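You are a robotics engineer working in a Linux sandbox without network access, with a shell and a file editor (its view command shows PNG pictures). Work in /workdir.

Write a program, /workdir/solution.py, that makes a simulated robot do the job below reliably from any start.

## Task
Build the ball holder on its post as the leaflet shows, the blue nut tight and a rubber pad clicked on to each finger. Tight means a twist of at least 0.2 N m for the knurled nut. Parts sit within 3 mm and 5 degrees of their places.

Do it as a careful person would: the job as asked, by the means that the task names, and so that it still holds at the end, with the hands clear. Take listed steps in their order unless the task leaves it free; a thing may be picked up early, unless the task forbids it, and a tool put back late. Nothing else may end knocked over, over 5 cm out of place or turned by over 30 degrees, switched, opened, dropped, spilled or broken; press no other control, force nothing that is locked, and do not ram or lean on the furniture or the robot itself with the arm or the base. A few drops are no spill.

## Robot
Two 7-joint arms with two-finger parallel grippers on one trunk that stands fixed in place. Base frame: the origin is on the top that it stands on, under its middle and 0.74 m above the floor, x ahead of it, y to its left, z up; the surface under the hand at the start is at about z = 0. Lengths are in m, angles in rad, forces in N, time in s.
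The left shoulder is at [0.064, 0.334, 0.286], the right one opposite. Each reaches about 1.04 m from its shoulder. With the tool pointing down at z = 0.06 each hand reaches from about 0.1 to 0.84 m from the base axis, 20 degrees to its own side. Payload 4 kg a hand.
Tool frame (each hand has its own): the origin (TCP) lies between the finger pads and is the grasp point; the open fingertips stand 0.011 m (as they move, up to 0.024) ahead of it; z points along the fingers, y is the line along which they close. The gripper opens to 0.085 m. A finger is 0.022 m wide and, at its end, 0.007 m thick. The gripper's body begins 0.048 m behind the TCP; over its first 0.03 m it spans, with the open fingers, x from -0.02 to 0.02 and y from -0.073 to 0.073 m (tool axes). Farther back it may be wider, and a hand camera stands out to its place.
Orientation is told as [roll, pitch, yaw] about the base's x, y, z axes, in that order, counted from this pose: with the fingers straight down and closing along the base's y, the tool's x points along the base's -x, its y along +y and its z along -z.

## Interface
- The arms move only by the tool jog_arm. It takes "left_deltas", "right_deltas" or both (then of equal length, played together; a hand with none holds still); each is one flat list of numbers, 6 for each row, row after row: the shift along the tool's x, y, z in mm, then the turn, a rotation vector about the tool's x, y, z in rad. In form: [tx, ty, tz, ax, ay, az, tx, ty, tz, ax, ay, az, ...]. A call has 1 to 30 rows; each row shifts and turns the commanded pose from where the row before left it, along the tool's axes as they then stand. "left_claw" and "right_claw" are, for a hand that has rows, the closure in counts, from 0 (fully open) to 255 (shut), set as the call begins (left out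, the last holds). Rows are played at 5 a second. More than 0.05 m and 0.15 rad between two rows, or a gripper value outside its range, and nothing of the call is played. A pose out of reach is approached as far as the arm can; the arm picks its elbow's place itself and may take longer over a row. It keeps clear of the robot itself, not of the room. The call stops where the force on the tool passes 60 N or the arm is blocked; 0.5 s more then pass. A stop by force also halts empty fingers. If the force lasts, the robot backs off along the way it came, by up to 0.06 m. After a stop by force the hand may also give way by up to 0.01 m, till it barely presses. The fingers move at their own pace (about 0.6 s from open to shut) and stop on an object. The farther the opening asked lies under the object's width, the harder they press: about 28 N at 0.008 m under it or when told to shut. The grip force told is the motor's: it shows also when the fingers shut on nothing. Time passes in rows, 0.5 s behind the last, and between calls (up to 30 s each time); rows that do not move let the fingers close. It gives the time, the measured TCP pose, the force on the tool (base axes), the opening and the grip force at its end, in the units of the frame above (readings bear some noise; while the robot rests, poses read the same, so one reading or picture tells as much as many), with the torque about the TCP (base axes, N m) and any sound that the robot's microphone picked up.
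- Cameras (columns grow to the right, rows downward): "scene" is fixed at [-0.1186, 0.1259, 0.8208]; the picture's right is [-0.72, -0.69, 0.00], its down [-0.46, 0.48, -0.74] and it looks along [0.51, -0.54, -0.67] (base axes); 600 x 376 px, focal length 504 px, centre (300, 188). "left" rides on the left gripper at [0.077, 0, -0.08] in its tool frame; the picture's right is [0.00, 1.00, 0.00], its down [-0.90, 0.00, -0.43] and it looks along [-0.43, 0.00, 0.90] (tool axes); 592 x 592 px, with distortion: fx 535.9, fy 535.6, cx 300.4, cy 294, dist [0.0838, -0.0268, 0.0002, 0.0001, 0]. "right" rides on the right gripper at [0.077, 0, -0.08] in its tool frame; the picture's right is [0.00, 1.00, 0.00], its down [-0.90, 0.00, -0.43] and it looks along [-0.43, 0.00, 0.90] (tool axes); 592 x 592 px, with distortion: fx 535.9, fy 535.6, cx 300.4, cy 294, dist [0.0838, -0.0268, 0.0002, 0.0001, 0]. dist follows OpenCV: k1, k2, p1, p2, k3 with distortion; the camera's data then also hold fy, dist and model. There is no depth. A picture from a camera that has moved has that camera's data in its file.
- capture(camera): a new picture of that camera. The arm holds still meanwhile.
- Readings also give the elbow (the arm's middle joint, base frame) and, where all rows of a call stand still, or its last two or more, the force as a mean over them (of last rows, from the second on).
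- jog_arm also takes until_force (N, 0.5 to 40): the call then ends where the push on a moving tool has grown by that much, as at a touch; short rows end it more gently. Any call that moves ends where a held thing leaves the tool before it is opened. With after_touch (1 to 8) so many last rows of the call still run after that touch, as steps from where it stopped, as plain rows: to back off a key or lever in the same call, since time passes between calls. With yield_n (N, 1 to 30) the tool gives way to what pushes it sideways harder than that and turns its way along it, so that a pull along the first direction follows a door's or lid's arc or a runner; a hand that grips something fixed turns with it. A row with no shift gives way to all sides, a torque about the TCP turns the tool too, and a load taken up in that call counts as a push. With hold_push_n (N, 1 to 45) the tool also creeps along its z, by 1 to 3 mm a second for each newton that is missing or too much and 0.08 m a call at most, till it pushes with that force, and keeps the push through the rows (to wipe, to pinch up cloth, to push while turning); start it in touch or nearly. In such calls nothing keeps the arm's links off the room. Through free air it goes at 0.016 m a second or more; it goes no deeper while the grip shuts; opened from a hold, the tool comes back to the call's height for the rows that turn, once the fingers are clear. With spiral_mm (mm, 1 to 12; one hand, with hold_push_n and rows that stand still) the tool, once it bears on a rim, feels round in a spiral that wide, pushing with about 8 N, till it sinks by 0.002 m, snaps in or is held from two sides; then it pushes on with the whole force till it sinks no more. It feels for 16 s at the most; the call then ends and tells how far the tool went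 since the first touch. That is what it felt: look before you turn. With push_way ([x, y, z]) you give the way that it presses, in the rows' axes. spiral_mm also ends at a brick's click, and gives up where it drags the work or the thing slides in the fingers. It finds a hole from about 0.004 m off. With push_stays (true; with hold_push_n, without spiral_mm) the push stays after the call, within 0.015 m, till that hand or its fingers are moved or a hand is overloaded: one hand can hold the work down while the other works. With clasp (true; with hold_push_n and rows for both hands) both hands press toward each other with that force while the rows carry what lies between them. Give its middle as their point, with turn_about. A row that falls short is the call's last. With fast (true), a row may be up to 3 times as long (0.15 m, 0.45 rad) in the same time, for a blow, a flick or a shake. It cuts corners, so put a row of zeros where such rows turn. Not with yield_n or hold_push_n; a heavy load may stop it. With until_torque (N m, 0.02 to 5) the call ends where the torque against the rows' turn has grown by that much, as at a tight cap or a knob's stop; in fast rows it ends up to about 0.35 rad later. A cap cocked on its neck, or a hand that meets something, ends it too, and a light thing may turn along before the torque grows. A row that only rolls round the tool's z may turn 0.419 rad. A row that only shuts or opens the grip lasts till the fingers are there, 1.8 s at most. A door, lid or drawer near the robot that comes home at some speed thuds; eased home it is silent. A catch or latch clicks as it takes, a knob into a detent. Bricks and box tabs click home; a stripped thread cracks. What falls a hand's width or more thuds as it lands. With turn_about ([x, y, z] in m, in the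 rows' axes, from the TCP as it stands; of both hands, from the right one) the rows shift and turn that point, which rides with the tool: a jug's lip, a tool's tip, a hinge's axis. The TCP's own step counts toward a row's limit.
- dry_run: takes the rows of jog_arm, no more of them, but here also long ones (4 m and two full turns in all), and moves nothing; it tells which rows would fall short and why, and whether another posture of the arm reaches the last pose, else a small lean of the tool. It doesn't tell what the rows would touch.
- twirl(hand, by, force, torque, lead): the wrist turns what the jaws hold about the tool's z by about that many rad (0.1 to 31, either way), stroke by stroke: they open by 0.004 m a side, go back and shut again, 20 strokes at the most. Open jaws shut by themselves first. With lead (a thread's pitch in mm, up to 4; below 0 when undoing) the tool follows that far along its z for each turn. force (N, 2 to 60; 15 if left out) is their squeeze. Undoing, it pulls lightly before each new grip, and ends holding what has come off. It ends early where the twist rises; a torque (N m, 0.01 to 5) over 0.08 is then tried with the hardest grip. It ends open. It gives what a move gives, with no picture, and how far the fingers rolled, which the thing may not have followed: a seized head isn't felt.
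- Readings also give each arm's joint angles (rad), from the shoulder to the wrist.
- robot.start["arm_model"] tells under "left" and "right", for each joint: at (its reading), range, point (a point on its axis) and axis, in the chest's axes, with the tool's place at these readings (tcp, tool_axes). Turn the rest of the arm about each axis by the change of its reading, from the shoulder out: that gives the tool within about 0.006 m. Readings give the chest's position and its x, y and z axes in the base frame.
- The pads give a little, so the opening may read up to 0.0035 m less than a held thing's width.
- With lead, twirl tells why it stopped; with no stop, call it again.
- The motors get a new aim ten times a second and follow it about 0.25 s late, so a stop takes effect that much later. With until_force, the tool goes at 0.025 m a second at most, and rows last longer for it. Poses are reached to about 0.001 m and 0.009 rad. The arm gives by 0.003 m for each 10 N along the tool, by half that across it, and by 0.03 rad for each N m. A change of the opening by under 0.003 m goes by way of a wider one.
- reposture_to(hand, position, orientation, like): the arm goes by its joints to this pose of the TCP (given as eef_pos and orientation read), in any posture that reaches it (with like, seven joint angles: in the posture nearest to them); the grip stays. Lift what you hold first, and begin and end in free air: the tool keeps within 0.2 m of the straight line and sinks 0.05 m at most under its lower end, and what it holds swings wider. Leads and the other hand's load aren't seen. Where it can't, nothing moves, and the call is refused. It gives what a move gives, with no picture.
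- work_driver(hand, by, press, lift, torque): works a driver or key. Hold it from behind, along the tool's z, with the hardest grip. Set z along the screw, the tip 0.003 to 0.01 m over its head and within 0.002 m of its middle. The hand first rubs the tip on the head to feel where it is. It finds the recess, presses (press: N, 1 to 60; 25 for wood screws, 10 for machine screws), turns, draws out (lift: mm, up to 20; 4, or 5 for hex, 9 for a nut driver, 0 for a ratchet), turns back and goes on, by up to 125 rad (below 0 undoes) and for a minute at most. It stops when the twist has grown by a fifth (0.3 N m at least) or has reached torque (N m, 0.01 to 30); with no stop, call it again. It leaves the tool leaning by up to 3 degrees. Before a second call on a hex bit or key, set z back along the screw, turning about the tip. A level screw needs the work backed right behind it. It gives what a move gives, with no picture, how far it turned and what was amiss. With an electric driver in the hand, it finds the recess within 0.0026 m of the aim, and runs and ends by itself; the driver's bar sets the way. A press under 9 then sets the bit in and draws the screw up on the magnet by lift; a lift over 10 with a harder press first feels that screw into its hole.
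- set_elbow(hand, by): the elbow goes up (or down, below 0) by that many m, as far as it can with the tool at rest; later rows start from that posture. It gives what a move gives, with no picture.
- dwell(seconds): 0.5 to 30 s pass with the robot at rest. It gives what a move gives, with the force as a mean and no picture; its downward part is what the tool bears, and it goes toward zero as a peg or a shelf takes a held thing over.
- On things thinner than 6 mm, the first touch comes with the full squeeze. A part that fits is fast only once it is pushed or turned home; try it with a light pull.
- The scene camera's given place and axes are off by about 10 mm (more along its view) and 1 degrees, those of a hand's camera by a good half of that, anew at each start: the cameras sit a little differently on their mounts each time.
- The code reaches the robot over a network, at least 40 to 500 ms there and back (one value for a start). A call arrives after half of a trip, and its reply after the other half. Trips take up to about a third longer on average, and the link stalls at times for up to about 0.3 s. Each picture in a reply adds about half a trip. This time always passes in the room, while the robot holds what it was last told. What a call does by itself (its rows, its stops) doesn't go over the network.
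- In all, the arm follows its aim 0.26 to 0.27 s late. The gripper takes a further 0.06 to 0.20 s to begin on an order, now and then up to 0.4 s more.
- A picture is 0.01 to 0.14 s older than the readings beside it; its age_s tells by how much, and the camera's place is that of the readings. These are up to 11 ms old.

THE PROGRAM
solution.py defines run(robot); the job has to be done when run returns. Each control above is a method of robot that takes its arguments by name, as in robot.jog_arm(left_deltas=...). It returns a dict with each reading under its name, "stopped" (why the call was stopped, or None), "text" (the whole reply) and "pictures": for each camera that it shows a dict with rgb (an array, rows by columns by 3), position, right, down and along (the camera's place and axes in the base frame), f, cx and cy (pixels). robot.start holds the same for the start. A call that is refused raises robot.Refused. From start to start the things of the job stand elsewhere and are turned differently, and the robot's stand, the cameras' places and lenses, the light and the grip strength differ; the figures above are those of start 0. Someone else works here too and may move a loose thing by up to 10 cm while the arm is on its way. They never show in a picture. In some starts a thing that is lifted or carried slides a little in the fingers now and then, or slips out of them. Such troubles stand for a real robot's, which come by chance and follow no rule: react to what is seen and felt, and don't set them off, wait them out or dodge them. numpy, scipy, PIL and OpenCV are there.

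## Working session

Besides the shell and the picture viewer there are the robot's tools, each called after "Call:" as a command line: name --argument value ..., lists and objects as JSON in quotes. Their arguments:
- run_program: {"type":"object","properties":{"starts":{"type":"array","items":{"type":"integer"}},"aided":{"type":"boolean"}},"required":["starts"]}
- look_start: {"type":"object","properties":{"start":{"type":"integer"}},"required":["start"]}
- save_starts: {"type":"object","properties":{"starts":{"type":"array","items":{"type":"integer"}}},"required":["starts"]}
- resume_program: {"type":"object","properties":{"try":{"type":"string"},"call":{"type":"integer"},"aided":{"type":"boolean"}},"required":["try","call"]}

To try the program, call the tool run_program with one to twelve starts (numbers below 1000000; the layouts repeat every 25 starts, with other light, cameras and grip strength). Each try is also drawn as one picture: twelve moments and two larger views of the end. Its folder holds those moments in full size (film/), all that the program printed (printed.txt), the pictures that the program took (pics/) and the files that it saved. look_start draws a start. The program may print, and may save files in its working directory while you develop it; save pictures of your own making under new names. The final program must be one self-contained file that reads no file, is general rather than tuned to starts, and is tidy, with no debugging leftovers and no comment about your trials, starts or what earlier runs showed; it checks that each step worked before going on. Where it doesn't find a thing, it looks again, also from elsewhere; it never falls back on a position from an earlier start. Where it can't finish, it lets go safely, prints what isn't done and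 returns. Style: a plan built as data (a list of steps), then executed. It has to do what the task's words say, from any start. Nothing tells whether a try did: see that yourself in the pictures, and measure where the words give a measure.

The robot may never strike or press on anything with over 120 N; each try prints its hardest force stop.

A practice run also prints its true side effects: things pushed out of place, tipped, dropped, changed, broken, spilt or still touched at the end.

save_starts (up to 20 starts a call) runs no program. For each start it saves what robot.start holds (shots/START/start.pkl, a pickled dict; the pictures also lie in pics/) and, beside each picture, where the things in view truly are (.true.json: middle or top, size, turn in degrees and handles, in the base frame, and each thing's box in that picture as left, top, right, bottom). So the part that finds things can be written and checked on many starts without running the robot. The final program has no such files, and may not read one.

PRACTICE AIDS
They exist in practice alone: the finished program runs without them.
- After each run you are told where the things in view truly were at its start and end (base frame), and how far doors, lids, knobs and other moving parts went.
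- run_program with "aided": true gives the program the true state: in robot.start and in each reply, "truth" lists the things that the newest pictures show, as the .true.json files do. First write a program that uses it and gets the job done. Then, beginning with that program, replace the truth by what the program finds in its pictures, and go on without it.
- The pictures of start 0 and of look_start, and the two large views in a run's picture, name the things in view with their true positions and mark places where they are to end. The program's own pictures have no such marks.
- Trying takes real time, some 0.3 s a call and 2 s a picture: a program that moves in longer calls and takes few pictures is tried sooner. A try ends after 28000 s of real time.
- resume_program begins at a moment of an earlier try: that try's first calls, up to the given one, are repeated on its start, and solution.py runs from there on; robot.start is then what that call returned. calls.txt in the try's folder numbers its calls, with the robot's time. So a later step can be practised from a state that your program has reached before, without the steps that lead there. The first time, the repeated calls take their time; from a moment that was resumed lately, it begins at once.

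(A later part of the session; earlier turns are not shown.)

Call:
run_program --starts '[255,268,271,253,256,259,262,265,267,270]'

```text
start 255: the program ran to its end; ended at 1423 s after 654 calls; force stops 0; side effects: none; picture: runs/039_start255/film.png
truly, at the start (base frame, m): holder hub middle [0.083, 0.098, 0.013], turned -97.0 degrees; holder finger middle [0.451, 0.044, 0.009], turned 64.0 degrees; holder finger middle [0.254, 0.041, 0.012], turned 168.0 degrees; holder finger middle [0.185, 0.133, 0.01], turned 113.0 degrees; holder finger middle [0.341, -0.345, 0.009], turned 139.0 degrees; holder finger middle [0.22, -0.031, 0.009], turned 165.0 degrees; holder finger middle [0.516, -0.337, 0.009], turned -157.0 degrees; clamp disc middle [0.113, -0.032, 0.004], turned -64.0 degrees; knurled nut middle [0.421, 0.073, 0.008], turned 73.0 degrees; rubber pad middle [0.252, 0.226, 0.009], turned 23.0 degrees; rubber pad middle [0.199, 0.308, 0.009], turned -68.0 degrees; rubber pad middle [0.277, 0.13, 0.009], turned -156.0 degrees; rubber pad middle [0.466, -0.082, 0.009], turned 68.0 degrees; rubber pad middle [0.379, -0.076, 0.009], turned -78.0 degrees; rubber pad middle [0.212, -0.111, 0.009], turned 29.0 degrees; finger stand middle [0.39, -0.195, 0.011], turned -90.0 degrees
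truly, at the end (base frame, m): holder hub middle [0.315, 0.02, 0.047], turned -149.0 degrees; holder finger middle [0.27, -0.007, 0.078], turned -150.0 degrees; holder finger middle [0.314, 0.072, 0.078], turned 91.0 degrees; holder finger middle [0.316, -0.032, 0.078], turned -89.0 degrees; holder finger middle [0.27, 0.046, 0.078], turned 150.0 degrees; holder finger middle [0.36, -0.006, 0.079], turned -29.0 degrees; holder finger middle [0.36, 0.047, 0.078], turned 31.0 degrees; clamp disc middle [0.315, 0.019, 0.072], turned -48.0 degrees; knurled nut middle [0.315, 0.02, 0.083], turned 56.0 degrees; rubber pad middle [0.246, 0.06, 0.114], turned 17.0 degrees; rubber pad middle [0.245, -0.021, 0.114], turned -117.0 degrees; rubber pad middle [0.313, 0.1, 0.114], turned -157.0 degrees; rubber pad middle [0.385, -0.019, 0.115], turned 89.0 degrees; rubber pad middle [0.383, 0.061, 0.114], turned -77.0 degrees; rubber pad middle [0.316, -0.06, 0.114], turned 1.0 degrees; air coupling middle [0.37, 0.52, 0.024], turned -90.0 degrees
The ball holder is built.

start 268: the program ran to its end; ended at 1856 s after 758 calls; force stops 0; side effects: none; picture: runs/039_start268/film.png
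truly, at the start (base frame, m): holder hub middle [0.367, 0.23, 0.013], turned 106.0 degrees; holder finger middle [0.123, 0.029, 0.009], turned 38.0 degrees; holder finger middle [0.281, 0.137, 0.01], turned -96.0 degrees; holder finger middle [0.239, 0.022, 0.01], turned 7.0 degrees; holder finger middle [0.432, -0.111, 0.009], turned 105.0 degrees; holder finger middle [0.16, -0.107, 0.009], turned -57.0 degrees; holder finger middle [0.443, -0.339, 0.009], turned -161.0 degrees; clamp disc middle [0.045, -0.158, 0.004], turned 179.0 degrees; knurled nut middle [0.181, -0.206, 0.008], turned -43.0 degrees; rubber pad middle [0.291, 0.249, 0.009], turned 53.0 degrees; rubber pad middle [0.359, -0.069, 0.009], turned -34.0 degrees; rubber pad middle [0.358, -0.137, 0.009], turned -137.0 degrees; rubber pad middle [0.273, -0.062, 0.009], turned 115.0 degrees; rubber pad middle [0.188, -0.307, 0.009], turned -45.0 degrees; rubber pad middle [0.261, -0.295, 0.009], turned 48.0 degrees; leaflet middle [0.604, -0.168, 0.133], turned -91.0 degrees
truly, at the end (base frame, m): holder hub middle [0.265, -0.13, 0.047], turned 90.0 degrees; holder finger middle [0.219, -0.104, 0.078], turned 150.0 degrees; holder finger middle [0.22, -0.156, 0.079], turned -150.0 degrees; holder finger middle [0.265, -0.182, 0.078], turned -90.0 degrees; holder finger middle [0.265, -0.078, 0.078], turned 90.0 degrees; holder finger middle [0.31, -0.105, 0.078], turned 29.0 degrees; holder finger middle [0.31, -0.156, 0.078], turned -29.0 degrees; clamp disc middle [0.265, -0.13, 0.072], turned -151.0 degrees; knurled nut middle [0.265, -0.13, 0.083], turned -92.0 degrees; rubber pad middle [0.195, -0.09, 0.114], turned -13.0 degrees; rubber pad middle [0.335, -0.091, 0.114], turned -41.0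 degrees; rubber pad middle [0.335, -0.169, 0.115], turned -142.0 degrees; rubber pad middle [0.264, -0.05, 0.114], turned 44.0 degrees; rubber pad middle [0.196, -0.17, 0.115], turned -49.0 degrees; rubber pad middle [0.265, -0.21, 0.115], turned 47.0 degrees; air coupling middle [0.32, 0.37, 0.024], turned -90.0 degrees
The ball holder is built.

start 271: the program ran to its end; ended at 1573 s after 686 calls; force stops 0; side effects: none; picture: runs/039_start271/film.png
truly, at the start (base frame, m): holder hub middle [0.397, 0.194, 0.013], turned -146.0 degrees; holder finger middle [0.412, 0.102, 0.009], turned 175.0 degrees; holder finger middle [0.149, 0.142, 0.01], turned 163.0 degrees; holder finger middle [0.3, 0.063, 0.01], turned -79.0 degrees; holder finger middle [0.114, -0.076, 0.009], turned -111.0 degrees; holder finger middle [0.373, -0.193, 0.01], turned 109.0 degrees; holder finger middle [0.206, -0.107, 0.009], turned 51.0 degrees; clamp disc middle [0.023, 0.145, 0.004], turned 111.0 degrees; rubber pad middle [0.091, 0.011, 0.009], turned -156.0 degrees; rubber pad middle [0.148, 0.225, 0.009], turned -138.0 degrees; rubber pad middle [0.372, 0.006, 0.009], turned 35.0 degrees; rubber pad middle [0.385, -0.238, 0.009], turned -43.0 degrees; rubber pad middle [0.375, -0.057, 0.009], turned 166.0 degrees; finger stand middle [0.29, 0.235, 0.011], turned -90.0 degrees; leaflet middle [0.554, -0.007, 0.133], turned -91.0 degrees; parts bin middle [0.54, 0.345, 0.063], turned -88.0 degrees
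truly, at the end (base frame, m): holder hub middle [0.215, 0.02, 0.047], turned 149.0 degrees; holder finger middle [0.216, 0.072, 0.078], turned 89.0 degrees; holder finger middle [0.17, -0.005, 0.078], turned -151.0 degrees; holder finger middle [0.261, 0.045, 0.079], turned 29.0 degrees; holder finger middle [0.171, 0.047, 0.078], turned 149.0 degrees; holder finger middle [0.214, -0.032, 0.078], turned -91.0 degrees; holder finger middle [0.26, -0.007, 0.078], turned -31.0 degrees; clamp disc middle [0.215, 0.02, 0.072], turned 38.0 degrees; knurled nut middle [0.215, 0.02, 0.083], turned -68.0 degrees; rubber pad middle [0.214, -0.06, 0.114], turned -128.0 degrees; rubber pad middle [0.216, 0.1, 0.114], turned 175.0 degrees; rubber pad middle [0.284, -0.022, 0.114], turned 32.0 degrees; rubber pad middle [0.146, 0.061, 0.114], turned -32.0 degrees; rubber pad middle [0.145, -0.019, 0.114], turned 40.0 degrees; rubber pad middle [0.285, 0.059, 0.115], turned 168.0 degrees; air coupling middle [0.27, 0.52, 0.024], turned -90.0 degrees
The ball holder is built.

start 253: the program ran to its end; ended at 1417 s after 641 calls; force stops 0; side effects: none; picture: runs/039_start253/film.png
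truly, at the start (base frame, m): holder hub middle [0.123, -0.054, 0.013], turned 10.0 degrees; holder finger middle [0.297, 0.382, 0.009], turned -106.0 degrees; holder finger middle [0.384, 0.019, 0.011], turned -11.0 degrees; holder finger middle [0.478, 0.017, 0.01], turned 163.0 degrees; holder finger middle [0.174, -0.194, 0.01], turned 2.0 degrees; holder finger middle [0.229, 0.043, 0.009], turned -59.0 degrees; holder finger middle [0.331, -0.225, 0.01], turned 155.0 degrees; clamp disc middle [0.152, -0.341, 0.004], turned -44.0 degrees; knurled nut middle [0.182, 0.145, 0.008], turned 119.0 degrees; rubber pad middle [0.323, 0.13, 0.009], turned -88.0 degrees; rubber pad middle [0.232, 0.221, 0.009], turned 88.0 degrees; rubber pad middle [0.573, 0.219, 0.009], turned 10.0 degrees; rubber pad middle [0.222, -0.364, 0.009], turned -147.0 degrees; rubber pad middle [0.256, -0.076, 0.009], turned -150.0 degrees; rubber pad middle [0.516, -0.247, 0.009], turned 147.0 degrees; finger stand middle [0.399, -0.225, 0.011], turned -97.0 degrees
truly, at the end (base frame, m): holder hub middle [0.315, 0.02, 0.047], turned 30.0 degrees; holder finger middle [0.36, -0.006, 0.079], turned -30.0 degrees; holder finger middle [0.27, -0.006, 0.078], turned -150.0 degrees; holder finger middle [0.316, 0.072, 0.078], turned 89.0 degrees; holder finger middle [0.315, -0.032, 0.078], turned -90.0 degrees; holder finger middle [0.36, 0.046, 0.078], turned 30.0 degrees; holder finger middle [0.27, 0.045, 0.078], turned 151.0 degrees; clamp disc middle [0.315, 0.02, 0.072], turned -30.0 degrees; knurled nut middle [0.315, 0.02, 0.083], turned 1.0 degrees; rubber pad middle [0.384, 0.06, 0.115], turned -84.0 degrees; rubber pad middle [0.316, 0.1, 0.114], turned 80.0 degrees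; rubber pad middle [0.245, 0.059, 0.114], turned 16.0 degrees; rubber pad middle [0.246, -0.021, 0.114], turned -144.0 degrees; rubber pad middle [0.315, -0.06, 0.114], turned -171.0 degrees; rubber pad middle [0.384, -0.02, 0.115], turned -152.0 degrees; sight tube middle [0.288, 0.529, 0.038], turned 180.0 degrees
The ball holder is built.

start 256: the program ran to its end; ended at 1208 s after 551 calls; force stops 0; side effects: none; picture: runs/039_start256/film.png
truly, at the start (base frame, m): holder hub middle [0.287, 0.218, 0.013], turned 146.0 degrees; holder finger middle [0.178, 0.143, 0.009], turned -56.0 degrees; holder finger middle [0.458, -0.099, 0.01], turned 155.0 degrees; holder finger middle [0.169, -0.064, 0.01], turned -162.0 degrees; holder finger middle [0.266, -0.423, 0.01], turned -113.0 degrees; holder finger middle [0.307, -0.2, 0.009], turned -25.0 degrees; holder finger middle [0.183, -0.142, 0.011], turned -92.0 degrees; clamp disc middle [0.157, -0.023, 0.004], turned -111.0 degrees; knurled nut middle [0.362, -0.041, 0.008], turned 9.0 degrees; rubber pad middle [0.192, -0.23, 0.009], turned -85.0 degrees; rubber pad middle [0.37, -0.122, 0.009], turned 32.0 degrees; rubber pad middle [0.263, -0.036, 0.009], turned -22.0 degrees; rubber pad middle [0.382, -0.221, 0.009], turned -96.0 degrees; rubber pad middle [0.143, -0.247, 0.009], turned -58.0 degrees; rubber pad middle [0.249, -0.224, 0.009], turned 37.0 degrees; finger stand middle [0.308, -0.324, 0.011], turned -89.0 degrees
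truly, at the end (base frame, m): holder hub middle [0.265, -0.13, 0.047], turned 151.0 degrees; holder finger middle [0.31, -0.103, 0.078], turned 31.0 degrees; holder finger middle [0.219, -0.104, 0.078], turned 151.0 degrees; holder finger middle [0.219, -0.157, 0.078], turned -149.0 degrees; holder finger middle [0.265, -0.183, 0.078], turned -89.0 degrees; holder finger middle [0.264, -0.077, 0.078], turned 91.0 degrees; holder finger middle [0.311, -0.156, 0.078], turned -29.0 degrees; clamp disc middle [0.265, -0.13, 0.072], turned -140.0 degrees; knurled nut middle [0.265, -0.13, 0.087], turned 9.0 degrees; rubber pad middle [0.235, -0.37, 0.009], turned -41.0 degrees; rubber pad middle [0.205, -0.279, 0.009], turned 29.0 degrees; rubber pad middle [0.236, 0.109, 0.009], turned 23.0 degrees; rubber pad middle [0.382, -0.221, 0.009], turned -96.0 degrees; rubber pad middle [0.143, -0.247, 0.009], turned -58.0 degrees; rubber pad middle [0.234, -0.311, 0.009], turned 44.0 degrees; finger stand middle [0.308, -0.321, 0.011], turned -90.0 degrees
Stopped, as no free way for the arm. Not done: screw the nut tight; see that the fingers are clamped in their places; click a pad on to each finger; take the hands away.

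start 259: the program ran to its end; ended at 1237 s after 616 calls; force stops 0; side effects: none; picture: runs/039_start259/film.png
truly, at the start (base frame, m): holder hub middle [0.13, -0.218, 0.013], turned -72.0 degrees; holder finger middle [0.094, -0.466, 0.011], turned -105.0 degrees; holder finger middle [0.279, -0.279, 0.01], turned 2.0 degrees; holder finger middle [0.416, -0.484, 0.01], turned 39.0 degrees; holder finger middle [0.241, -0.384, 0.009], turned -74.0 degrees; holder finger middle [0.23, -0.539, 0.009], turned 171.0 degrees; holder finger middle [0.203, -0.688, 0.009], turned -73.0 degrees; clamp disc middle [0.141, -0.439, 0.004], turned -22.0 degrees; knurled nut middle [0.272, -0.831, 0.008], turned 127.0 degrees; rubber pad middle [0.347, -0.385, 0.009], turned 175.0 degrees; rubber pad middle [0.474, -0.398, 0.009], turned 101.0 degrees; rubber pad middle [0.282, -0.202, 0.009], turned 137.0 degrees; rubber pad middle [0.3, -0.714, 0.009], turned 34.0 degrees; rubber pad middle [0.436, -0.793, 0.009], turned -42.0 degrees; rubber pad middle [0.215, -0.765, 0.009], turned -91.0 degrees; air coupling middle [0.37, 0.02, 0.024], turned -90.0 degrees
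truly, at the end (base frame, m): holder hub middle [0.315, -0.48, 0.047], turned 150.0 degrees; holder finger middle [0.27, -0.507, 0.078], turned -149.0 degrees; holder finger middle [0.316, -0.532, 0.078], turned -89.0 degrees; holder finger middle [0.315, -0.428, 0.078], turned 90.0 degrees; holder finger middle [0.27, -0.454, 0.078], turned 150.0 degrees; holder finger middle [0.36, -0.506, 0.079], turned -30.0 degrees; holder finger middle [0.36, -0.454, 0.078], turned 29.0 degrees; clamp disc middle [0.314, -0.48, 0.072], turned -37.0 degrees; knurled nut middle [0.315, -0.48, 0.083], turned 68.0 degrees; rubber pad middle [0.385, -0.441, 0.114], turned -159.0 degrees; rubber pad middle [0.384, -0.52, 0.115], turned 88.0 degrees; rubber pad middle [0.315, -0.4, 0.114], turned 50.0 degrees; rubber pad middle [0.316, -0.56, 0.114], turned 73.0 degrees; rubber pad middle [0.246, -0.44, 0.114], turned -15.0 degrees; rubber pad middle [0.246, -0.521, 0.114], turned -59.0 degrees; relief valve middle [0.37, 0.12, 0.027], turned -90.0 degrees
The ball holder is built.

start 262: the program ran to its end; ended at 1270 s after 614 calls; force stops 0; side effects: none; picture: runs/039_start262/film.png
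truly, at the start (base frame, m): holder hub middle [0.448, 0.105, 0.013], turned 151.0 degrees; holder finger middle [0.401, 0.41, 0.01], turned -170.0 degrees; holder finger middle [0.31, 0.149, 0.01], turned 105.0 degrees; holder finger middle [0.476, 0.286, 0.01], turned 110.0 degrees; holder finger middle [0.173, 0.085, 0.009], turned 83.0 degrees; holder finger middle [0.209, -0.075, 0.009], turned -129.0 degrees; holder finger middle [0.498, -0.154, 0.009], turned -37.0 degrees; clamp disc middle [0.269, -0.339, 0.004], turned 131.0 degrees; knurled nut middle [0.284, -0.175, 0.008], turned 39.0 degrees; rubber pad middle [0.213, 0.17, 0.009], turned -113.0 degrees; rubber pad middle [0.305, 0.293, 0.009], turned 18.0 degrees; rubber pad middle [0.202, 0.214, 0.009], turned 59.0 degrees; rubber pad middle [0.443, 0.033, 0.009], turned -138.0 degrees; rubber pad middle [0.277, -0.075, 0.009], turned -171.0 degrees; rubber pad middle [0.347, -0.331, 0.009], turned 169.0 degrees; finger stand middle [0.39, 0.235, 0.011], turned -90.0 degrees
truly, at the end (base frame, m): holder hub middle [0.315, 0.02, 0.047], turned 150.0 degrees; holder finger middle [0.27, 0.046, 0.079], turned 150.0 degrees; holder finger middle [0.36, 0.046, 0.078], turned 30.0 degrees; holder finger middle [0.36, -0.007, 0.078], turned -31.0 degrees; holder finger middle [0.315, -0.032, 0.078], turned -90.0 degrees; holder finger middle [0.269, -0.007, 0.078], turned -150.0 degrees; holder finger middle [0.315, 0.072, 0.078], turned 90.0 degrees; clamp disc middle [0.315, 0.02, 0.072], turned 149.0 degrees; knurled nut middle [0.315, 0.02, 0.083], turned -36.0 degrees; rubber pad middle [0.315, 0.1, 0.114], turned -139.0 degrees; rubber pad middle [0.246, 0.06, 0.115], turned 26.0 degrees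; rubber pad middle [0.384, 0.06, 0.114], turned 26.0 degrees; rubber pad middle [0.383, -0.021, 0.115], turned -146.0 degrees; rubber pad middle [0.315, -0.06, 0.115], turned -141.0 degrees; rubber pad middle [0.245, -0.021, 0.114], turned -114.0 degrees; air coupling middle [0.37, 0.52, 0.024], turned -90.0 degrees
The ball holder is built.

start 265: the program ran to its end; ended at 1541 s after 677 calls; force stops 0; side effects: none; picture: runs/039_start265/film.png
truly, at the start (base frame, m): holder hub middle [0.35, 0.12, 0.013], turned 178.0 degrees; holder finger middle [0.16, 0.205, 0.01], turned 147.0 degrees; holder finger middle [0.511, 0.103, 0.01], turned -15.0 degrees; holder finger middle [0.141, 0.087, 0.01], turned -94.0 degrees; holder finger middle [0.199, -0.129, 0.009], turned -24.0 degrees; holder finger middle [0.4, 0.036, 0.009], turned -20.0 degrees; holder finger middle [0.185, -0.253, 0.009], turned 115.0 degrees; clamp disc middle [0.483, -0.071, 0.004], turned -115.0 degrees; knurled nut middle [0.352, -0.081, 0.008], turned -104.0 degrees; rubber pad middle [0.336, 0.405, 0.009], turned -11.0 degrees; rubber pad middle [0.39, 0.361, 0.009], turned 137.0 degrees; rubber pad middle [0.301, 0.361, 0.009], turned 155.0 degrees; rubber pad middle [0.505, -0.232, 0.009], turned 166.0 degrees; rubber pad middle [0.28, -0.155, 0.009], turned -53.0 degrees; rubber pad middle [0.21, 0.014, 0.009], turned -138.0 degrees; finger stand middle [0.39, 0.235, 0.011], turned -90.0 degrees
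truly, at the end (base frame, m): holder hub middle [0.315, 0.02, 0.047], turned 150.0 degrees; holder finger middle [0.269, 0.046, 0.078], turned 151.0 degrees; holder finger middle [0.27, -0.006, 0.079], turned -150.0 degrees; holder finger middle [0.36, -0.006, 0.078], turned -30.0 degrees; holder finger middle [0.36, 0.046, 0.078], turned 30.0 degrees; holder finger middle [0.315, -0.032, 0.078], turned -89.0 degrees; holder finger middle [0.315, 0.072, 0.078], turned 90.0 degrees; clamp disc middle [0.315, 0.02, 0.072], turned -129.0 degrees; knurled nut middle [0.315, 0.02, 0.083], turned 122.0 degrees; rubber pad middle [0.384, 0.06, 0.114], turned -74.0 degrees; rubber pad middle [0.315, 0.1, 0.114], turned 97.0 degrees; rubber pad middle [0.245, 0.06, 0.114], turned 98.0 degrees; rubber pad middle [0.385, -0.019, 0.114], turned -167.0 degrees; rubber pad middle [0.316, -0.06, 0.114], turned -50.0 degrees; rubber pad middle [0.246, -0.02, 0.115], turned -114.0 degrees; sight tube middle [0.288, 0.529, 0.038], turned 180.0 degrees
The ball holder is built.

start 267: the program ran to its end; ended at 1397 s after 621 calls; force stops 0; side effects: none; picture: runs/039_start267/film.png
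truly, at the start (base frame, m): holder hub middle [0.482, 0.177, 0.013], turned 77.0 degrees; holder finger middle [0.428, 0.076, 0.009], turned -74.0 degrees; holder finger middle [0.256, 0.18, 0.01], turned 113.0 degrees; holder finger middle [0.264, 0.307, 0.01], turned 0.0 degrees; holder finger middle [0.28, -0.174, 0.009], turned -173.0 degrees; holder finger middle [0.529, 0.046, 0.009], turned 140.0 degrees; holder finger middle [0.379, 0.047, 0.011], turned 110.0 degrees; clamp disc middle [0.289, -0.078, 0.004], turned -46.0 degrees; knurled nut middle [0.344, -0.323, 0.008], turned 69.0 degrees; rubber pad middle [0.173, 0.283, 0.009], turned 108.0 degrees; rubber pad middle [0.089, 0.07, 0.009], turned -70.0 degrees; rubber pad middle [0.337, 0.348, 0.009], turned -56.0 degrees; rubber pad middle [0.162, -0.064, 0.009], turned 110.0 degrees; rubber pad middle [0.184, -0.111, 0.009], turned 103.0 degrees; rubber pad middle [0.485, -0.127, 0.009], turned 142.0 degrees; test gauge middle [0.37, 0.57, 0.026], turned -90.0 degrees
truly, at the end (base frame, m): holder hub middle [0.315, 0.02, 0.047], turned 30.0 degrees; holder finger middle [0.27, -0.007, 0.078], turned -150.0 degrees; holder finger middle [0.36, 0.046, 0.078], turned 31.0 degrees; holder finger middle [0.36, -0.006, 0.078], turned -30.0 degrees; holder finger middle [0.269, 0.045, 0.078], turned 151.0 degrees; holder finger middle [0.315, -0.032, 0.079], turned -90.0 degrees; holder finger middle [0.314, 0.072, 0.078], turned 90.0 degrees; clamp disc middle [0.315, 0.02, 0.072], turned -67.0 degrees; knurled nut middle [0.315, 0.02, 0.083], turned 42.0 degrees; rubber pad middle [0.384, 0.061, 0.114], turned 83.0 degrees; rubber pad middle [0.245, 0.059, 0.114], turned -41.0 degrees; rubber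 pad middle [0.314, 0.1, 0.114], turned -122.0 degrees; rubber pad middle [0.246, -0.021, 0.114], turned 111.0 degrees; rubber pad middle [0.315, -0.06, 0.115], turned 122.0 degrees; rubber pad middle [0.385, -0.02, 0.114], turned 131.0 degrees; sight tube middle [0.288, 0.529, 0.038], turned 180.0 degrees
The ball holder is built.

start 270: the program ran to its end; ended at 1725 s after 736 calls; force stops 0; side effects: none; picture: runs/039_start270/film.png
truly, at the start (base frame, m): holder hub middle [0.447, 0.034, 0.013], turned -23.0 degrees; holder finger middle [0.262, 0.294, 0.009], turned 81.0 degrees; holder finger middle [0.454, -0.095, 0.01], turned 0.0 degrees; holder finger middle [0.134, 0.124, 0.01], turned -79.0 degrees; holder finger middle [0.25, -0.242, 0.009], turned 90.0 degrees; holder finger middle [0.251, 0.039, 0.01], turned -63.0 degrees; holder finger middle [0.232, -0.322, 0.012], turned -134.0 degrees; clamp disc middle [0.078, -0.236, 0.004], turned 96.0 degrees; knurled nut middle [0.239, 0.154, 0.008], turned -48.0 degrees; rubber pad middle [0.174, 0.278, 0.009], turned -26.0 degrees; rubber pad middle [0.364, 0.102, 0.009], turned 14.0 degrees; rubber pad middle [0.451, 0.351, 0.009], turned 80.0 degrees; rubber pad middle [0.213, -0.076, 0.009], turned -131.0 degrees; rubber pad middle [0.408, -0.329, 0.009], turned 99.0 degrees; rubber pad middle [0.333, -0.081, 0.009], turned 147.0 degrees; finger stand middle [0.39, -0.195, 0.011], turned -90.0 degrees
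truly, at the end (base frame, m): holder hub middle [0.315, 0.02, 0.047], turned -30.0 degrees; holder finger middle [0.27, 0.046, 0.079], turned 150.0 degrees; holder finger middle [0.27, -0.006, 0.078], turned -150.0 degrees; holder finger middle [0.315, 0.072, 0.078], turned 89.0 degrees; holder finger middle [0.315, -0.032, 0.078], turned -90.0 degrees; holder finger middle [0.36, 0.047, 0.078], turned 31.0 degrees; holder finger middle [0.36, -0.006, 0.078], turned -30.0 degrees; clamp disc middle [0.315, 0.02, 0.072], turned 141.0 degrees; knurled nut middle [0.315, 0.02, 0.083], turned -168.0 degrees; rubber pad middle [0.246, 0.06, 0.115], turned -66.0 degrees; rubber pad middle [0.316, 0.1, 0.114], turned 45.0 degrees; rubber pad middle [0.384, 0.061, 0.114], turned 102.0 degrees; rubber pad middle [0.246, -0.021, 0.114], turned -153.0 degrees; rubber pad middle [0.384, -0.02, 0.114], turned 150.0 degrees; rubber pad middle [0.315, -0.06, 0.114], turned 123.0 degrees; sight tube middle [0.288, 0.529, 0.038], turned 180.0 degrees
The ball holder is built.
```

```bash
cd /workdir && cmp solution.py /tmp/final039.py && echo same; ls runs/039_start256; cat runs/039_start256/printed.txt; tail -n 45 runs/039_start256/calls.txt | cut -c1-260
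```

```text
same
calls.txt
film
film.png
pics
printed.txt
solution.py
Stopped, as no free way for the arm. Not done: screw the nut tight; see that the fingers are clamped in their places; click a pad on to each finger; take the hands away.
507 1072.4 s capture
508 1072.6 s capture
509 1076.8 s reposture_to
510 1077.6 s jog_arm
511 1077.8 s capture
512 1081.0 s jog_arm
513 1083.9 s jog_arm
514 1085.0 s jog_arm
515 1086.1 s jog_arm
516 1087.2 s jog_arm
517 1088.5 s jog_arm
518 1088.6 s capture
519 1090.7 s reposture_to
520 1092.2 s reposture_to
521 1093.1 s jog_arm
522 1093.3 s capture
523 1095.9 s jog_arm
524 1097.0 s jog_arm
525 1100.6 s jog_arm
526 1101.8 s jog_arm
527 1107.5 s jog_arm
528 1111.9 s jog_arm
529 1113.6 s jog_arm
530 1179.7 s twirl
531 1182.2 s jog_arm
532 1182.4 s capture
533 1183.6 s set_elbow
534 1185.9 s jog_arm
535 1188.4 s jog_arm
536 1188.8 s capture
537 1190.0 s set_elbow
538 1190.9 s capture
539 1192.1 s set_elbow
540 1193.3 s capture
541 1194.5 s set_elbow
542 1195.7 s capture
543 1196.9 s set_elbow
544 1198.1 s capture
545 1199.3 s set_elbow
546 1200.6 s capture
547 1201.8 s set_elbow
548 1203.2 s capture
549 1204.4 s set_elbow
550 1206.2 s set_elbow
551 1208.3 s set_elbow
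```

View /workdir/runs/039_start256/film.png

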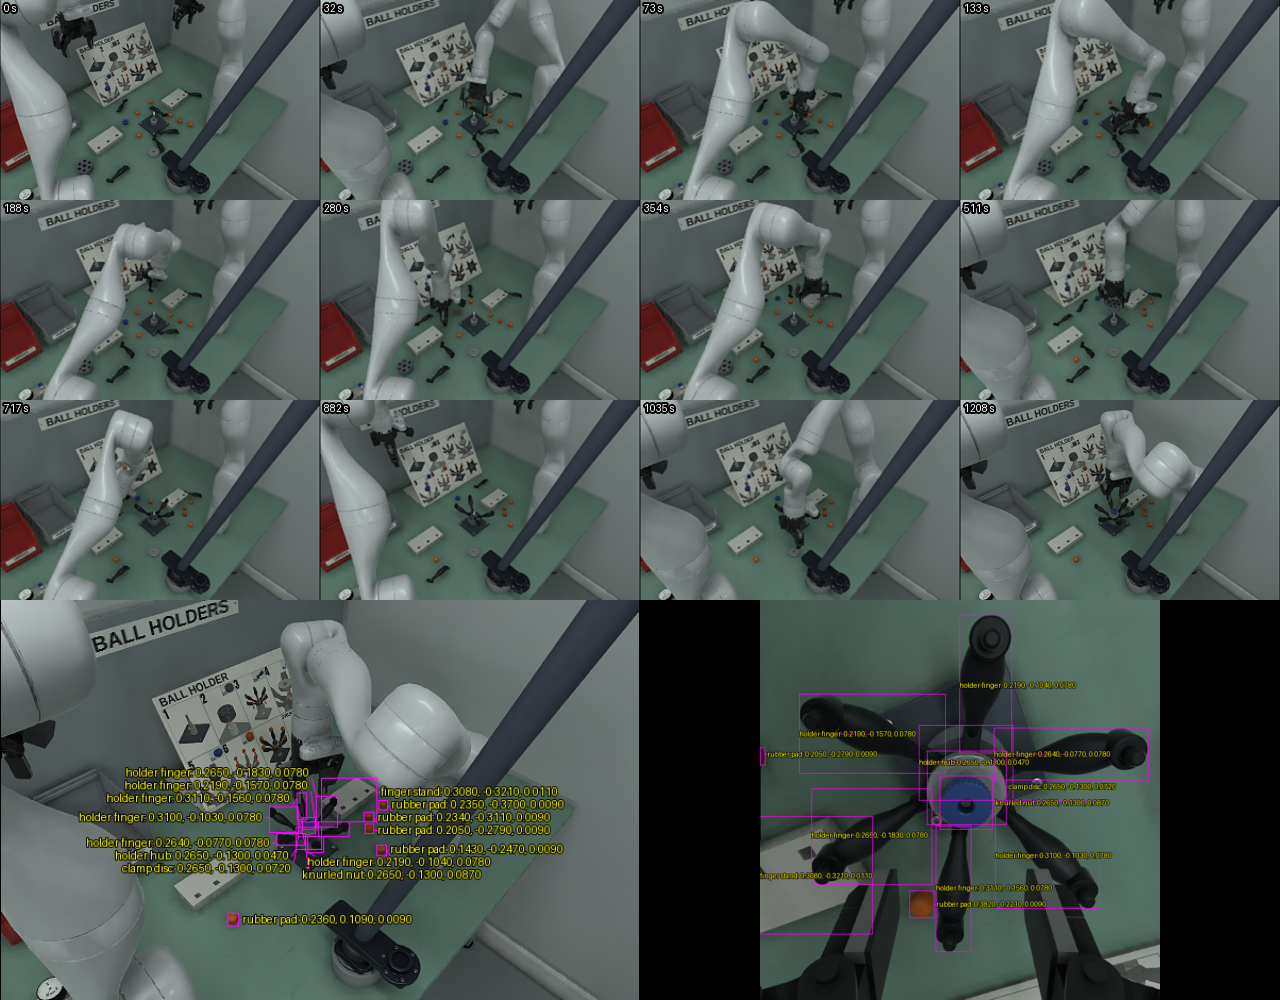

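View /workdir/runs/039_start255/film.png

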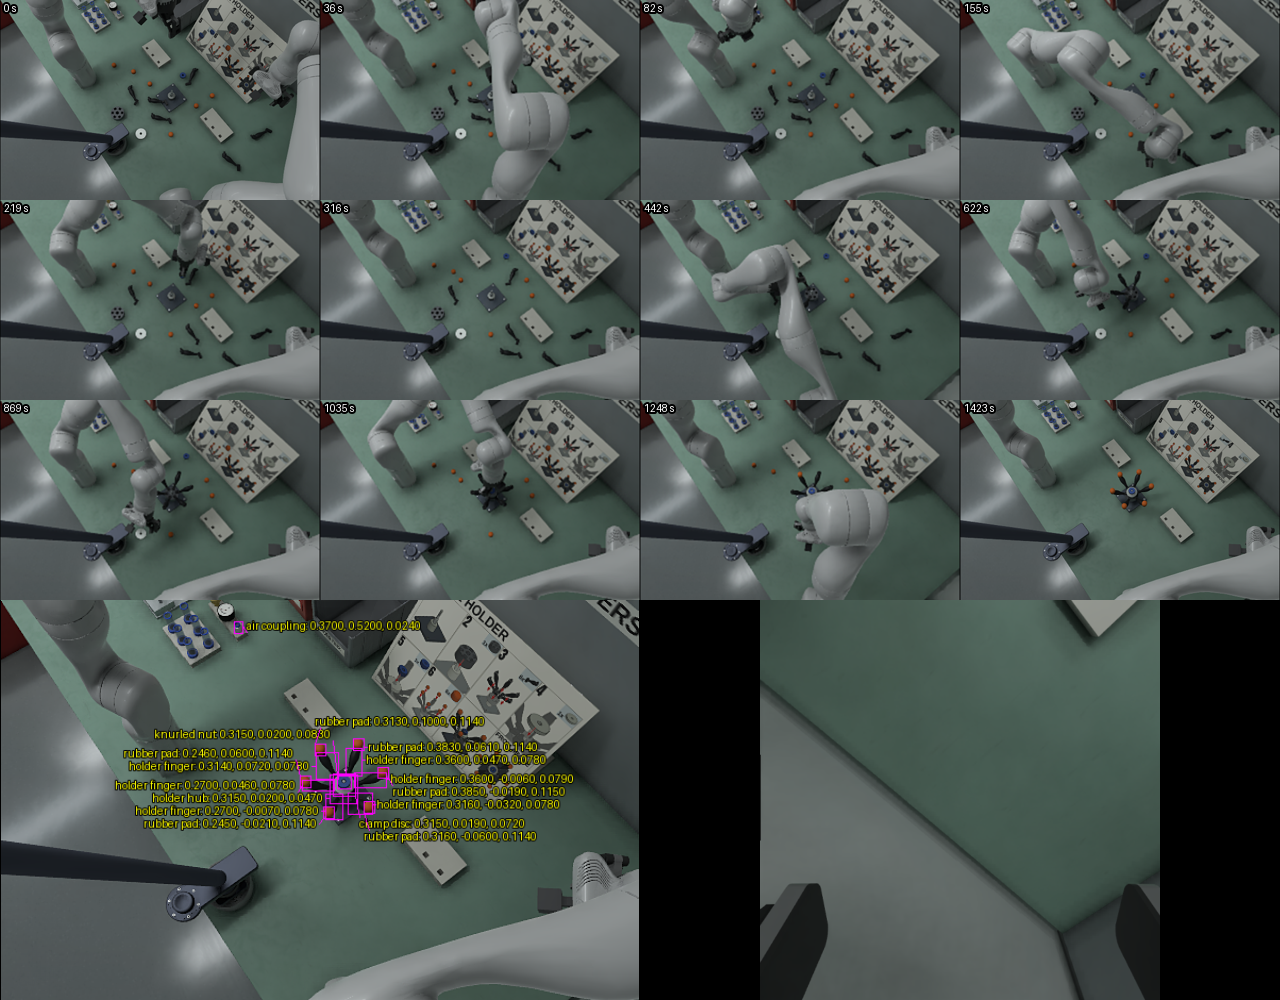

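```bash
cd /workdir && ls src; sed -n 690,1085p solution.py
```

```text
a_geometry.py
b_arm.py
c_parts.py
d_vision.py
e_hand.py
f_cell.py
g_handling.py
h_steps.py
z_plan.py
class Unrecognised(Setback):
    """The picture does not show the part as expected."""


class Blocked(Setback):
    """The hand or the arm has met something on its way."""


class OutOfReach(Setback):
    """No arm has a free way there."""


class Hand:
    """One arm with its gripper and camera."""

    def __init__(self, cell, side):
        self.cell, self.side, self.arm = cell, side, Arm(side)
        self.column = placed(ARM_COLUMN, shift(*self.arm.shoulder[:2], 0))
        self.mount = inv(self.tool) @ told_pose(cell.readings["pictures"][side])
        self.rest = self.posture
        self.mat = None
        self.load = self.hold = self.grips = self.taken_from = None
        self.held_width = 0.0
        self.has_heard_snap = False
        self.dead_ends = []

    def read(self, name):
        return np.array(self.cell.readings[f"{self.side}_{name}"], float)

    @property
    def tool(self):
        pose = shift(*(1000 * self.read("eef_pos")))
        pose[:3, :3] = Rotation.from_euler("xyz", self.read("orientation")).as_matrix()
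        return pose @ DOWN

    @property
    def posture(self):
        return self.read("joint angles")

    @property
    def opening(self):
        return 1000 * float(self.read("width"))

    @property
    def other(self):
        return next(hand for hand in self.cell.hands if hand is not self)

    def order(self, control, **arguments):
        """Call a control and return why it stopped, if it did."""
        self.cell.readings = getattr(self.cell.robot, control)(**arguments)
        self.has_heard_snap |= "snap" in self.cell.readings["text"]
        if self.load:
            self.load.pose = self.tool @ self.hold
            if self.opening < self.held_width - 4 - self.grips.slop:
                self.cell.things.remove(self.load)
                self.load = None
                raise Dropped("the part left the fingers")
        return self.cell.readings["stopped"]

    def jog(self, rows, opening=None, **guards):
        if opening is not None:
            guards[f"{self.side}_claw"] = int(round(255 * (1 - min(opening / FULL_OPENING, 1))))
        return self.order("jog_arm", **{f"{self.side}_deltas": np.ravel(rows).tolist()}, **guards)

    def rows_to(self, goal, stride):
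        """Rows that take the tool straight to the goal."""
        pose = self.tool
        way, spin = at(goal) - at(pose), step_of(inv(pose) @ goal)[3:]
        count = min(int(max(norm(way) / stride, norm(spin) / 0.1)) + 1, 26)
        rows = []
        for _ in range(count):
            rows.append(np.r_[way @ pose[:3, :3], spin] / count)
            pose = pose @ nudge(rows[-1])
        return rows

    def glide(self, goal, opening=None, stride=25, **guards):
        """Go straight to the goal through free air and come to rest; only at the very end may the tool touch."""
        if self.jog(self.rows_to(goal, stride) + STILL, opening, **guards) and apart(self.tool, goal) > 4:
            raise Blocked(f"the hand met something: {self.cell.readings['stopped']}")

    def settle(self, goal, **guards):
        """Glide to the goal and take up what is left of the way; short moves overshoot."""
        self.glide(goal, **guards)
        if apart(self.tool, goal) > 0.7:
            self.glide(self.tool @ nudge(0.6 * step_of(inv(self.tool) @ goal)), **guards)

    def press(self, depth, stride, force):
        """Go down by that much, or till something bears the tool with that force."""
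        self.jog(self.rows_to(raised(self.tool, -depth), stride), until_force=force)

    def feel_round(self, radius, force):
        """Slide the load round on the rim that it bears on till it sinks, and push it on down."""
        self.jog(3 * STILL, hold_push_n=force, push_way=(-self.tool[2, :3]).tolist(), spiral_mm=radius)

    def roll(self, angle, **guards):
        """Turn the load about its own axis, which lies along the tool's."""
        rows = 3 * STILL + 5 * [[0, 0, 0, 0, 0, angle / 5]] + STILL
        self.jog(rows, turn_about=(at(self.hold) / 1000).tolist(), **guards)

    def unwind(self):
        """Turn the last joint back, so that it has room to screw something on."""
        posture = self.posture
        posture[6] = self.arm.sign * max(self.arm.sign * posture[6], -0.6)
        self.travel(posture)

    def weigh(self):
        self.order("dwell", seconds=2)
        return -self.read("mean force")[2]

    def look(self):
        picture = self.cell.robot.capture(camera=self.side)["pictures"][self.side]
        view = View(picture, self.tool @ self.mount, carry(self.tool, jaw_blocks(self.opening)), self.mat)
        return view

    def balls(self, opening, load=None, hold=None):
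        """Balls in the tool's frame that fill the gripper and its load."""
        carried = [carry_balls(hold, balls_of(load.kind))] if load else []
        return np.vstack([BODY_BALLS, jaw_balls(opening)] + carried)

    def other_arm(self):
        other = self.other
        posture = other.rest if self.cell.active is other else other.posture
        return np.vstack([other.arm.link_balls(posture), carry_balls(other.arm.tool(posture), other.balls(85))])

    def tool_room(self, tools, balls, ignore):
        balls = carry_balls(tools, balls)
        solids = self.cell.solids(ignore) + self.column + self.other.column
        return np.minimum(clearance(balls, solids), ball_clearance(balls, self.other_arm()))

    def link_room(self, postures):
        links, body = self.arm.link_balls(postures), carry_balls(self.arm.tool(postures), BODY_BALLS)
        upper, body = links[..., :4, None, :], body[..., None, :, :]
        folded = norm(upper[..., :3] - body[..., :3]) - upper[..., 3] - body[..., 3]
        around = clearance(links, self.cell.solids([self.load, self.other.load]) + self.other.column + [BENCH_TOP])
        return np.minimum.reduce([folded.min((-1, -2)), around, ball_clearance(links, self.other_arm())]) - 8

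    def rooms(self, postures):
        """How clear the gripper and its load are of things and of the bench, and how clear the links are."""
        tools, balls = self.arm.tool(postures), self.balls(self.opening, self.load, self.hold)
        return np.stack([self.tool_room(tools, balls, [self.load]), clearance(carry_balls(tools, balls), [BENCH_TOP]),
                         self.link_room(postures)], -1)

    def ways(self, chains, costs, balls, ignore=(), start=None, ease=0.0):
        """The ways along chains of poses that straight moves join, cheapest first; ease lessens the margins."""
        if not len(costs):
            return
        chains = np.array(chains)
        postures = self.arm.solve(chains)
        spare = slack(postures).min(0)
        cost = (costs[:, None] + effort(self.posture if start is None else start, postures[0])
                + 0.4 * np.abs(postures[0, ..., 2]) + 5 * np.maximum(0.35 - spare, 0)
                + 3 * np.maximum(0.3 - np.abs(postures[..., 5]).min(0), 0) + (postures[0, ..., 5] < 0))
        cost[(spare < 0.1 - 0.03 * ease) | ~(np.abs(postures - postures[0]).max((0, -1)) < 0.9 + 0.1 * ease)] = np.inf
        for dead_end in self.dead_ends if ease < EASES[-1] else ():
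            cost[effort(dead_end, postures[0]) < 0.4] = np.inf
        order = np.argsort(cost.min(1))[:np.isfinite(cost.min(1)).sum()]
        for batch in (order[first:first + 40] for first in range(0, len(order), 40)):
            stops = chains[:, batch]
            tools = np.vstack([stops[:1], *(np.linspace(a, b, 4)[1:] for a, b in zip(stops, stops[1:]))])
            room = self.tool_room(tools, balls, ignore) + ease
            is_free = (room[0] > TRAVEL_MARGIN) & (room.min(0) > 0.5)
            is_free &= clearance(carry_balls(stops, balls[balls[:, 3] > 0]), [BENCH_TOP]).min(0) > 0.3 - ease
            totals = cost[batch] + np.where(is_free, 0.2 * np.maximum(10 - room.min(0), 0), np.inf)[:, None]
            rows, branches = np.unravel_index(np.argsort(totals, None)[:np.isfinite(totals).sum()], totals.shape)
            if len(rows):
                is_free = self.link_room(postures[:, batch[rows], branches]).min(0) > TRAVEL_MARGIN + 3 - 3 * ease
                for row, branch in zip(rows[is_free], branches[is_free]):
                    yield Way(totals[row, branch], self, batch[row], postures[0, batch[row], branch])

    def ways_to(self, poses, costs):
        """The ways to poses in free air."""
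        return self.ways([poses], costs, self.balls(self.opening, self.load, self.hold), [self.load])

    def draw_back(self, distance, opening):
        """Go back along the tool, or straight up if that has more room; if one way is blocked, go the other."""
        steps = np.linspace(0, distance, 7)
        back, up = backed(self.tool, steps), raised(self.tool, steps)
        back_room, up_room = (np.minimum(self.tool_room(way, self.balls(opening), []), 3).sum() for way in (back, up))
        first, second = (up, back) if up_room > back_room + 3 else (back, up)
        try:
            self.glide(first[-1], opening, until_force=GUARD)
        except Blocked:
            self.glide(second[-1], until_force=GUARD)

    def withdraw(self):
        """Go straight up or back, if that gives the gripper more room to swing."""
        up, back = grid([0, 20, 45, 80], [0, 20, 45])
        share = np.linspace(0, 1, 6)[:, None]
        tools = raised(backed(self.tool, share * back), share * up)
        options = self.arm.solve(tools, self.posture[2:3])
        change = np.nan_to_num(effort(self.posture, options), nan=9.0)
        postures = np.take_along_axis(options, change.argmin(-1)[..., None, None], -2)[..., 0, :]
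        is_reached = (slack(postures[1:]).min(0) > 0.03) & (change.min(-1).max(0) < 1)
        rooms = np.minimum(self.rooms(np.nan_to_num(postures)), TRAVEL_MARGIN + 2)
        cost = (up + back) / 30 + 3 * (rooms[0] - rooms.min(0))[:, :2].sum(1) - rooms[-1].sum(1)
        best = np.where(is_reached, cost, np.inf).argmin()
        if best:
            self.glide(tools[-1, best], until_force=GUARD)

    def detours(self, start, goal, scatter):
        """Free postures above and around the direct way, and that many scattered near each of its ends."""
        between = np.linspace(start, goal, 5)
        options = self.arm.solve(shift(*grid([0, -90], [0], [40, 110, 220]))[:, None] @ self.arm.tool(between))
        cost = np.where(slack(options) > 0.08, effort(between[:, None], options), np.inf)
        lifted = np.take_along_axis(options, cost.argmin(-1)[..., None, None], -2)[np.isfinite(cost.min(-1)), 0]
        swing, lean, bend = grid([-0.4, 0.2, 0.7], [0.1, 0.45], [1.1, 1.7])
        high = np.c_[swing, lean, 0 * swing, bend]
        near = np.random.default_rng(0).normal(0, 0.25, (scatter, 7))
        found = np.vstack([lifted, start + near, goal + near]
                          + [np.c_[high, np.tile(q[4:], (len(high), 1))] for q in between[::2]])
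        return found[(slack(found) > 0.05) & (self.rooms(found).min(1) > TRAVEL_MARGIN)]

    def route(self, goal, scatter=0):
        """The postures of the cheapest free way to the goal."""
        start = self.posture
        nodes = np.vstack([start, goal, self.detours(start, goal, scatter)])
        margins = np.minimum(self.rooms(nodes) - 1.5, TRAVEL_MARGIN)
        to_goal = effort(nodes, goal)
        queue, done = [(0.0, 0.0, (0,))], set()
        while queue:
            _, cost, path = heapq.heappop(queue)
            node = path[-1]
            leg = list(path[-2:])
            if node in done or (node and not self.is_free(*nodes[leg], margins[leg].min(0))):
                continue
            if node == 1:
                return nodes[list(path[1:])]
            done.add(node)
            for other, more in enumerate(effort(nodes[node], nodes) + 0.25):
                heapq.heappush(queue, (cost + more + to_goal[other], cost + more, path + (other,)))
        if scatter:
            self.dead_ends.append(goal)
            raise Setback("no free way for the arm")
        return self.route(goal, 60)

    def is_free(self, start, goal, margins):
        postures = np.linspace(start, goal, int(np.abs(goal - start) @ JOINT_LEVERS / 18) + 7)
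        return all((self.rooms(part) >= margins).all() for part in (postures[3::6], postures))

    def swing(self, start, goal):
        """Go by the joints, in legs that the arm accepts and over which the tool stays near a straight line."""
        path, pose = at(self.arm.tool(np.linspace(start, goal, 11))), self.arm.tool(goal)
        bow = norm(path - np.linspace(path[0], path[-1], 11)).max()
        if bow < 130 and path[:, 2].min() > path[[0, -1], 2].min() - 35:
            try:
                if self.order("reposture_to", hand=self.side, position=(at(pose) / 1000).tolist(), like=goal.tolist(),
                              orientation=Rotation.from_matrix((pose @ DOWN)[:3, :3]).as_euler("xyz").tolist()):
                    raise Blocked(f"the arm met something: {self.cell.readings['stopped']}")
                return
            except self.cell.robot.Refused:
                if np.abs(goal - start).max() < 0.15:
                    raise
        self.swing(start, (start + goal) / 2)
        self.swing((start + goal) / 2, goal)

    def travel(self, goal):
        """Go to a posture by a free way, after the other arm has made room."""
        if self.cell.active is not self:
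            self.other.travel(self.other.rest)
            self.cell.active = self
        if np.abs(goal - self.posture).max() > 0.07 or apart(self.arm.tool(goal), self.tool) > 3:
            self.withdraw()
            if abs(self.posture[2]) > 1.1 or self.link_room(self.posture) < 0:
                self.order("set_elbow", hand=self.side, by=0.3)
            for posture in self.route(goal):
                start = self.posture
                try:
                    self.swing(start, posture)
                except Blocked:
                    self.swing(self.posture, start)
                    raise


def cheapest(ways_by_hand):
    """The cheapest of the hands' ways; changing hands costs extra."""
    firsts = [way for way in (next(iter(ways), None) for ways in ways_by_hand) if way]
    if not firsts:
        raise OutOfReach("no way to reach it")
    return min(firsts, key=lambda way: way.cost + 3 * (way.hand is not way.hand.cell.active))


# ---------------------------------------------------------------- finding things

WANTED = {STAND.name: 2, HUB.name: 1, FINGER.name: 6, DISC.name: 1, NUT.name: 1, PAD.name: 6}
LEAST_SUPPORT = 0.6
OVERVIEW = [(-130, 280), (130, 280), (130, 0), (-130, 0), (-130, -280), (130, -280)]
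SECOND_LOOKS = [(0, -430), (-220, -350), (-220, -120), (0, -140), (200, -140), (200, 140), (0, 140), (-220, 120),
                (-220, 350), (0, 400)]
SEAT_HEIGHTS = {HUB.name: COLLAR_TOP, DISC.name: DISC_SEAT, NUT.name: NUT_SEAT}
# How far a part that is built in may be shifted and turned from where it was last known.
SEAT_PLAY = {HUB.name: (0.3, 0.3, 1, 0, 0, 0.05), FINGER.name: (0.3, 0.3, 1, 0.01, 0.02, 0.04),
             DISC.name: (0.5, 0.5, 2, 0, 0, 0), NUT.name: (0.2, 0.2, 5, 0, 0, 0), PAD.name: (1, 1, 1, 0, 0, 0)}


class Cell:
    """The robot and all that is known about its bench."""

    def __init__(self, robot):
        self.robot, self.readings = robot, robot.start
        self.hands = [Hand(self, "right"), Hand(self, "left")]
        self.active = self.hands[1]
        self.workers = []
        self.things = []

    @property
    def post(self):
        return self.fitted(POST)[0]

    def fitted(self, kind):
        return [thing for thing in self.things if thing.kind is kind and thing.is_fitted]

    def loose(self, kind):
        return [thing for thing in self.things if thing.kind is kind and not thing.is_fitted]

    def others(self, *but):
        return [thing for thing in self.things if thing not in but]

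    def solids(self, ignore=()):
        around = placed(SURROUNDINGS + ([] if self.fitted(LEAFLET) else ANY_LEAFLET), shift(*at(self.post.pose)))
        return CAMERA_POLE + around + [solid for thing in self.others(*ignore) for solid in thing.solids]


def look_at(hands, target, distance, lean=0.0, yaw=None, aside=0.0):
    """Look at the target with one of the hands, as near to that lean and yaw as can be."""
    leans, sides, yaws = grid([0, 0.25, 0.5, 0.75], angles(6), angles(12))
    leans, sides, yaws = (a[(leans > 0) | (sides == 0)] for a in (leans, sides, yaws))
    cameras = shift(*target) @ rz(sides) @ ry(leans) @ rz(yaws - sides) @ DOWN @ shift(aside, abs(aside) / 2, -distance)
    costs = 6 * np.abs(leans - lean) + (0 if yaw is None else 3 * np.abs(wrapped(yaws - yaw)))
    way = cheapest(hand.ways_to(cameras @ inv(hand.mount), costs) for hand in hands)
    way.hand.travel(way.posture)
    way.hand.jog(STILL, None if way.hand.load else FULL_OPENING)
    return way.hand, way.hand.look()


def best_match(view, skyline, kind, guesses, spread, slop=4.0, frame=None):
    found = max((match(view, skyline, kind, guess, spread, frame, slop) for guess in guesses), key=lambda m: m.support)
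    return match(view, skyline, kind, found.pose, spread, frame, 1.5)


def posts_in(view, centre, span):
    skyline = view.skyline()
    found = [best_match(view, skyline, POST, guesses[:2], (5, 5, 10, 0.02, 0.02, 0.2))
             for guesses in spot(view, skyline, POST, centre, span, 0.3)]
    return sorted((m for m in found if m.support > 0.45 and norm(at(m.pose)) > 140), key=lambda m: -m.support)


def find_post(cell):
    """Find the post roughly, and give each arm a place to rest."""
    picture = cell.robot.capture(camera="scene")["pictures"]["scene"]
    found = posts_in(View(picture, told_pose(picture)), (300, -200), 550)
    for hand in cell.hands:
        found = found or posts_in(hand.look(), at(hand.tool), 450)
    if not found:
        for hand in cell.hands:
            hand.glide(shift(-40, -50 * hand.arm.sign, 30) @ hand.tool, until_force=10)
        raise Setback("the post is not in view")
    cell.things = [Thing(POST, levelled(found[0].pose, 0), True)]
    for hand in cell.hands[::-1]:
        side = cell.post.pose[1, 3] - 430 * hand.arm.sign
        side = min(side, -330) if hand.side == "right" else max(side, 330)
        x, y, yaw = grid([200, 280, 360], side + hand.arm.sign * np.array([-40, 0, 60, 250]), angles(8))
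        hand.rest = cheapest([hand.ways_to(shift(x, y, 400) @ rz(yaw) @ DOWN, np.abs(y - side) / 40)]).posture
        if hand is cell.active:
            hand.travel(hand.rest)


def calibrate(cell, hand):
    """Find where the hand's camera truly sits, and the post with it, from several views of the plate."""
    views, tools, sights = [], [], []
    yaw = None
    for distance, lean, aside in ((330, 0, 0), (310, 0, 85), (190, 0.25, 0), (310, 0, -85), (220, 0.5, 0), (180, 0, 0)):
        _, view = look_at([hand], at(cell.post.pose), distance, lean, yaw, aside)
        if yaw is None:
            yaw, turning = yaw_of(view.pose @ DOWN), -np.sign(hand.posture[6]) * hand.arm.sign
        yaw += 0.7 * turning
        found = posts_in(view, at(cell.post.pose), 130)
        if found:
            views.append(view)
            tools.append(hand.tool)
            sights.append(found[0])
            if len(views) == 1 and not cell.workers:
                cell.post.pose = levelled(found[0].pose, 0)
    if len(views) < 4:
        raise Setback("the plate was not seen often enough")

    def plate_from(tool, numbers):
        return inv(tool @ hand.mount @ nudge(numbers[:6])) @ shift(*numbers[6:8], 0) @ cell.post.pose @ rz(numbers[8])

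    def misses(numbers):
        corners = POST.pieces[0].points
        return np.ravel([view.pixels(carry(plate_from(tool, numbers), corners)) - view.project(carry(m.pose, corners))
                         for view, tool, m in zip(views, tools, sights)])

    rough = least_squares(misses, np.zeros(9), loss="soft_l1", x_scale="jac").x
    plates = [(view, view.skyline(), POST, lambda numbers, tool=tool: plate_from(tool, rough + numbers))
              for view, tool in zip(views, tools)]
```

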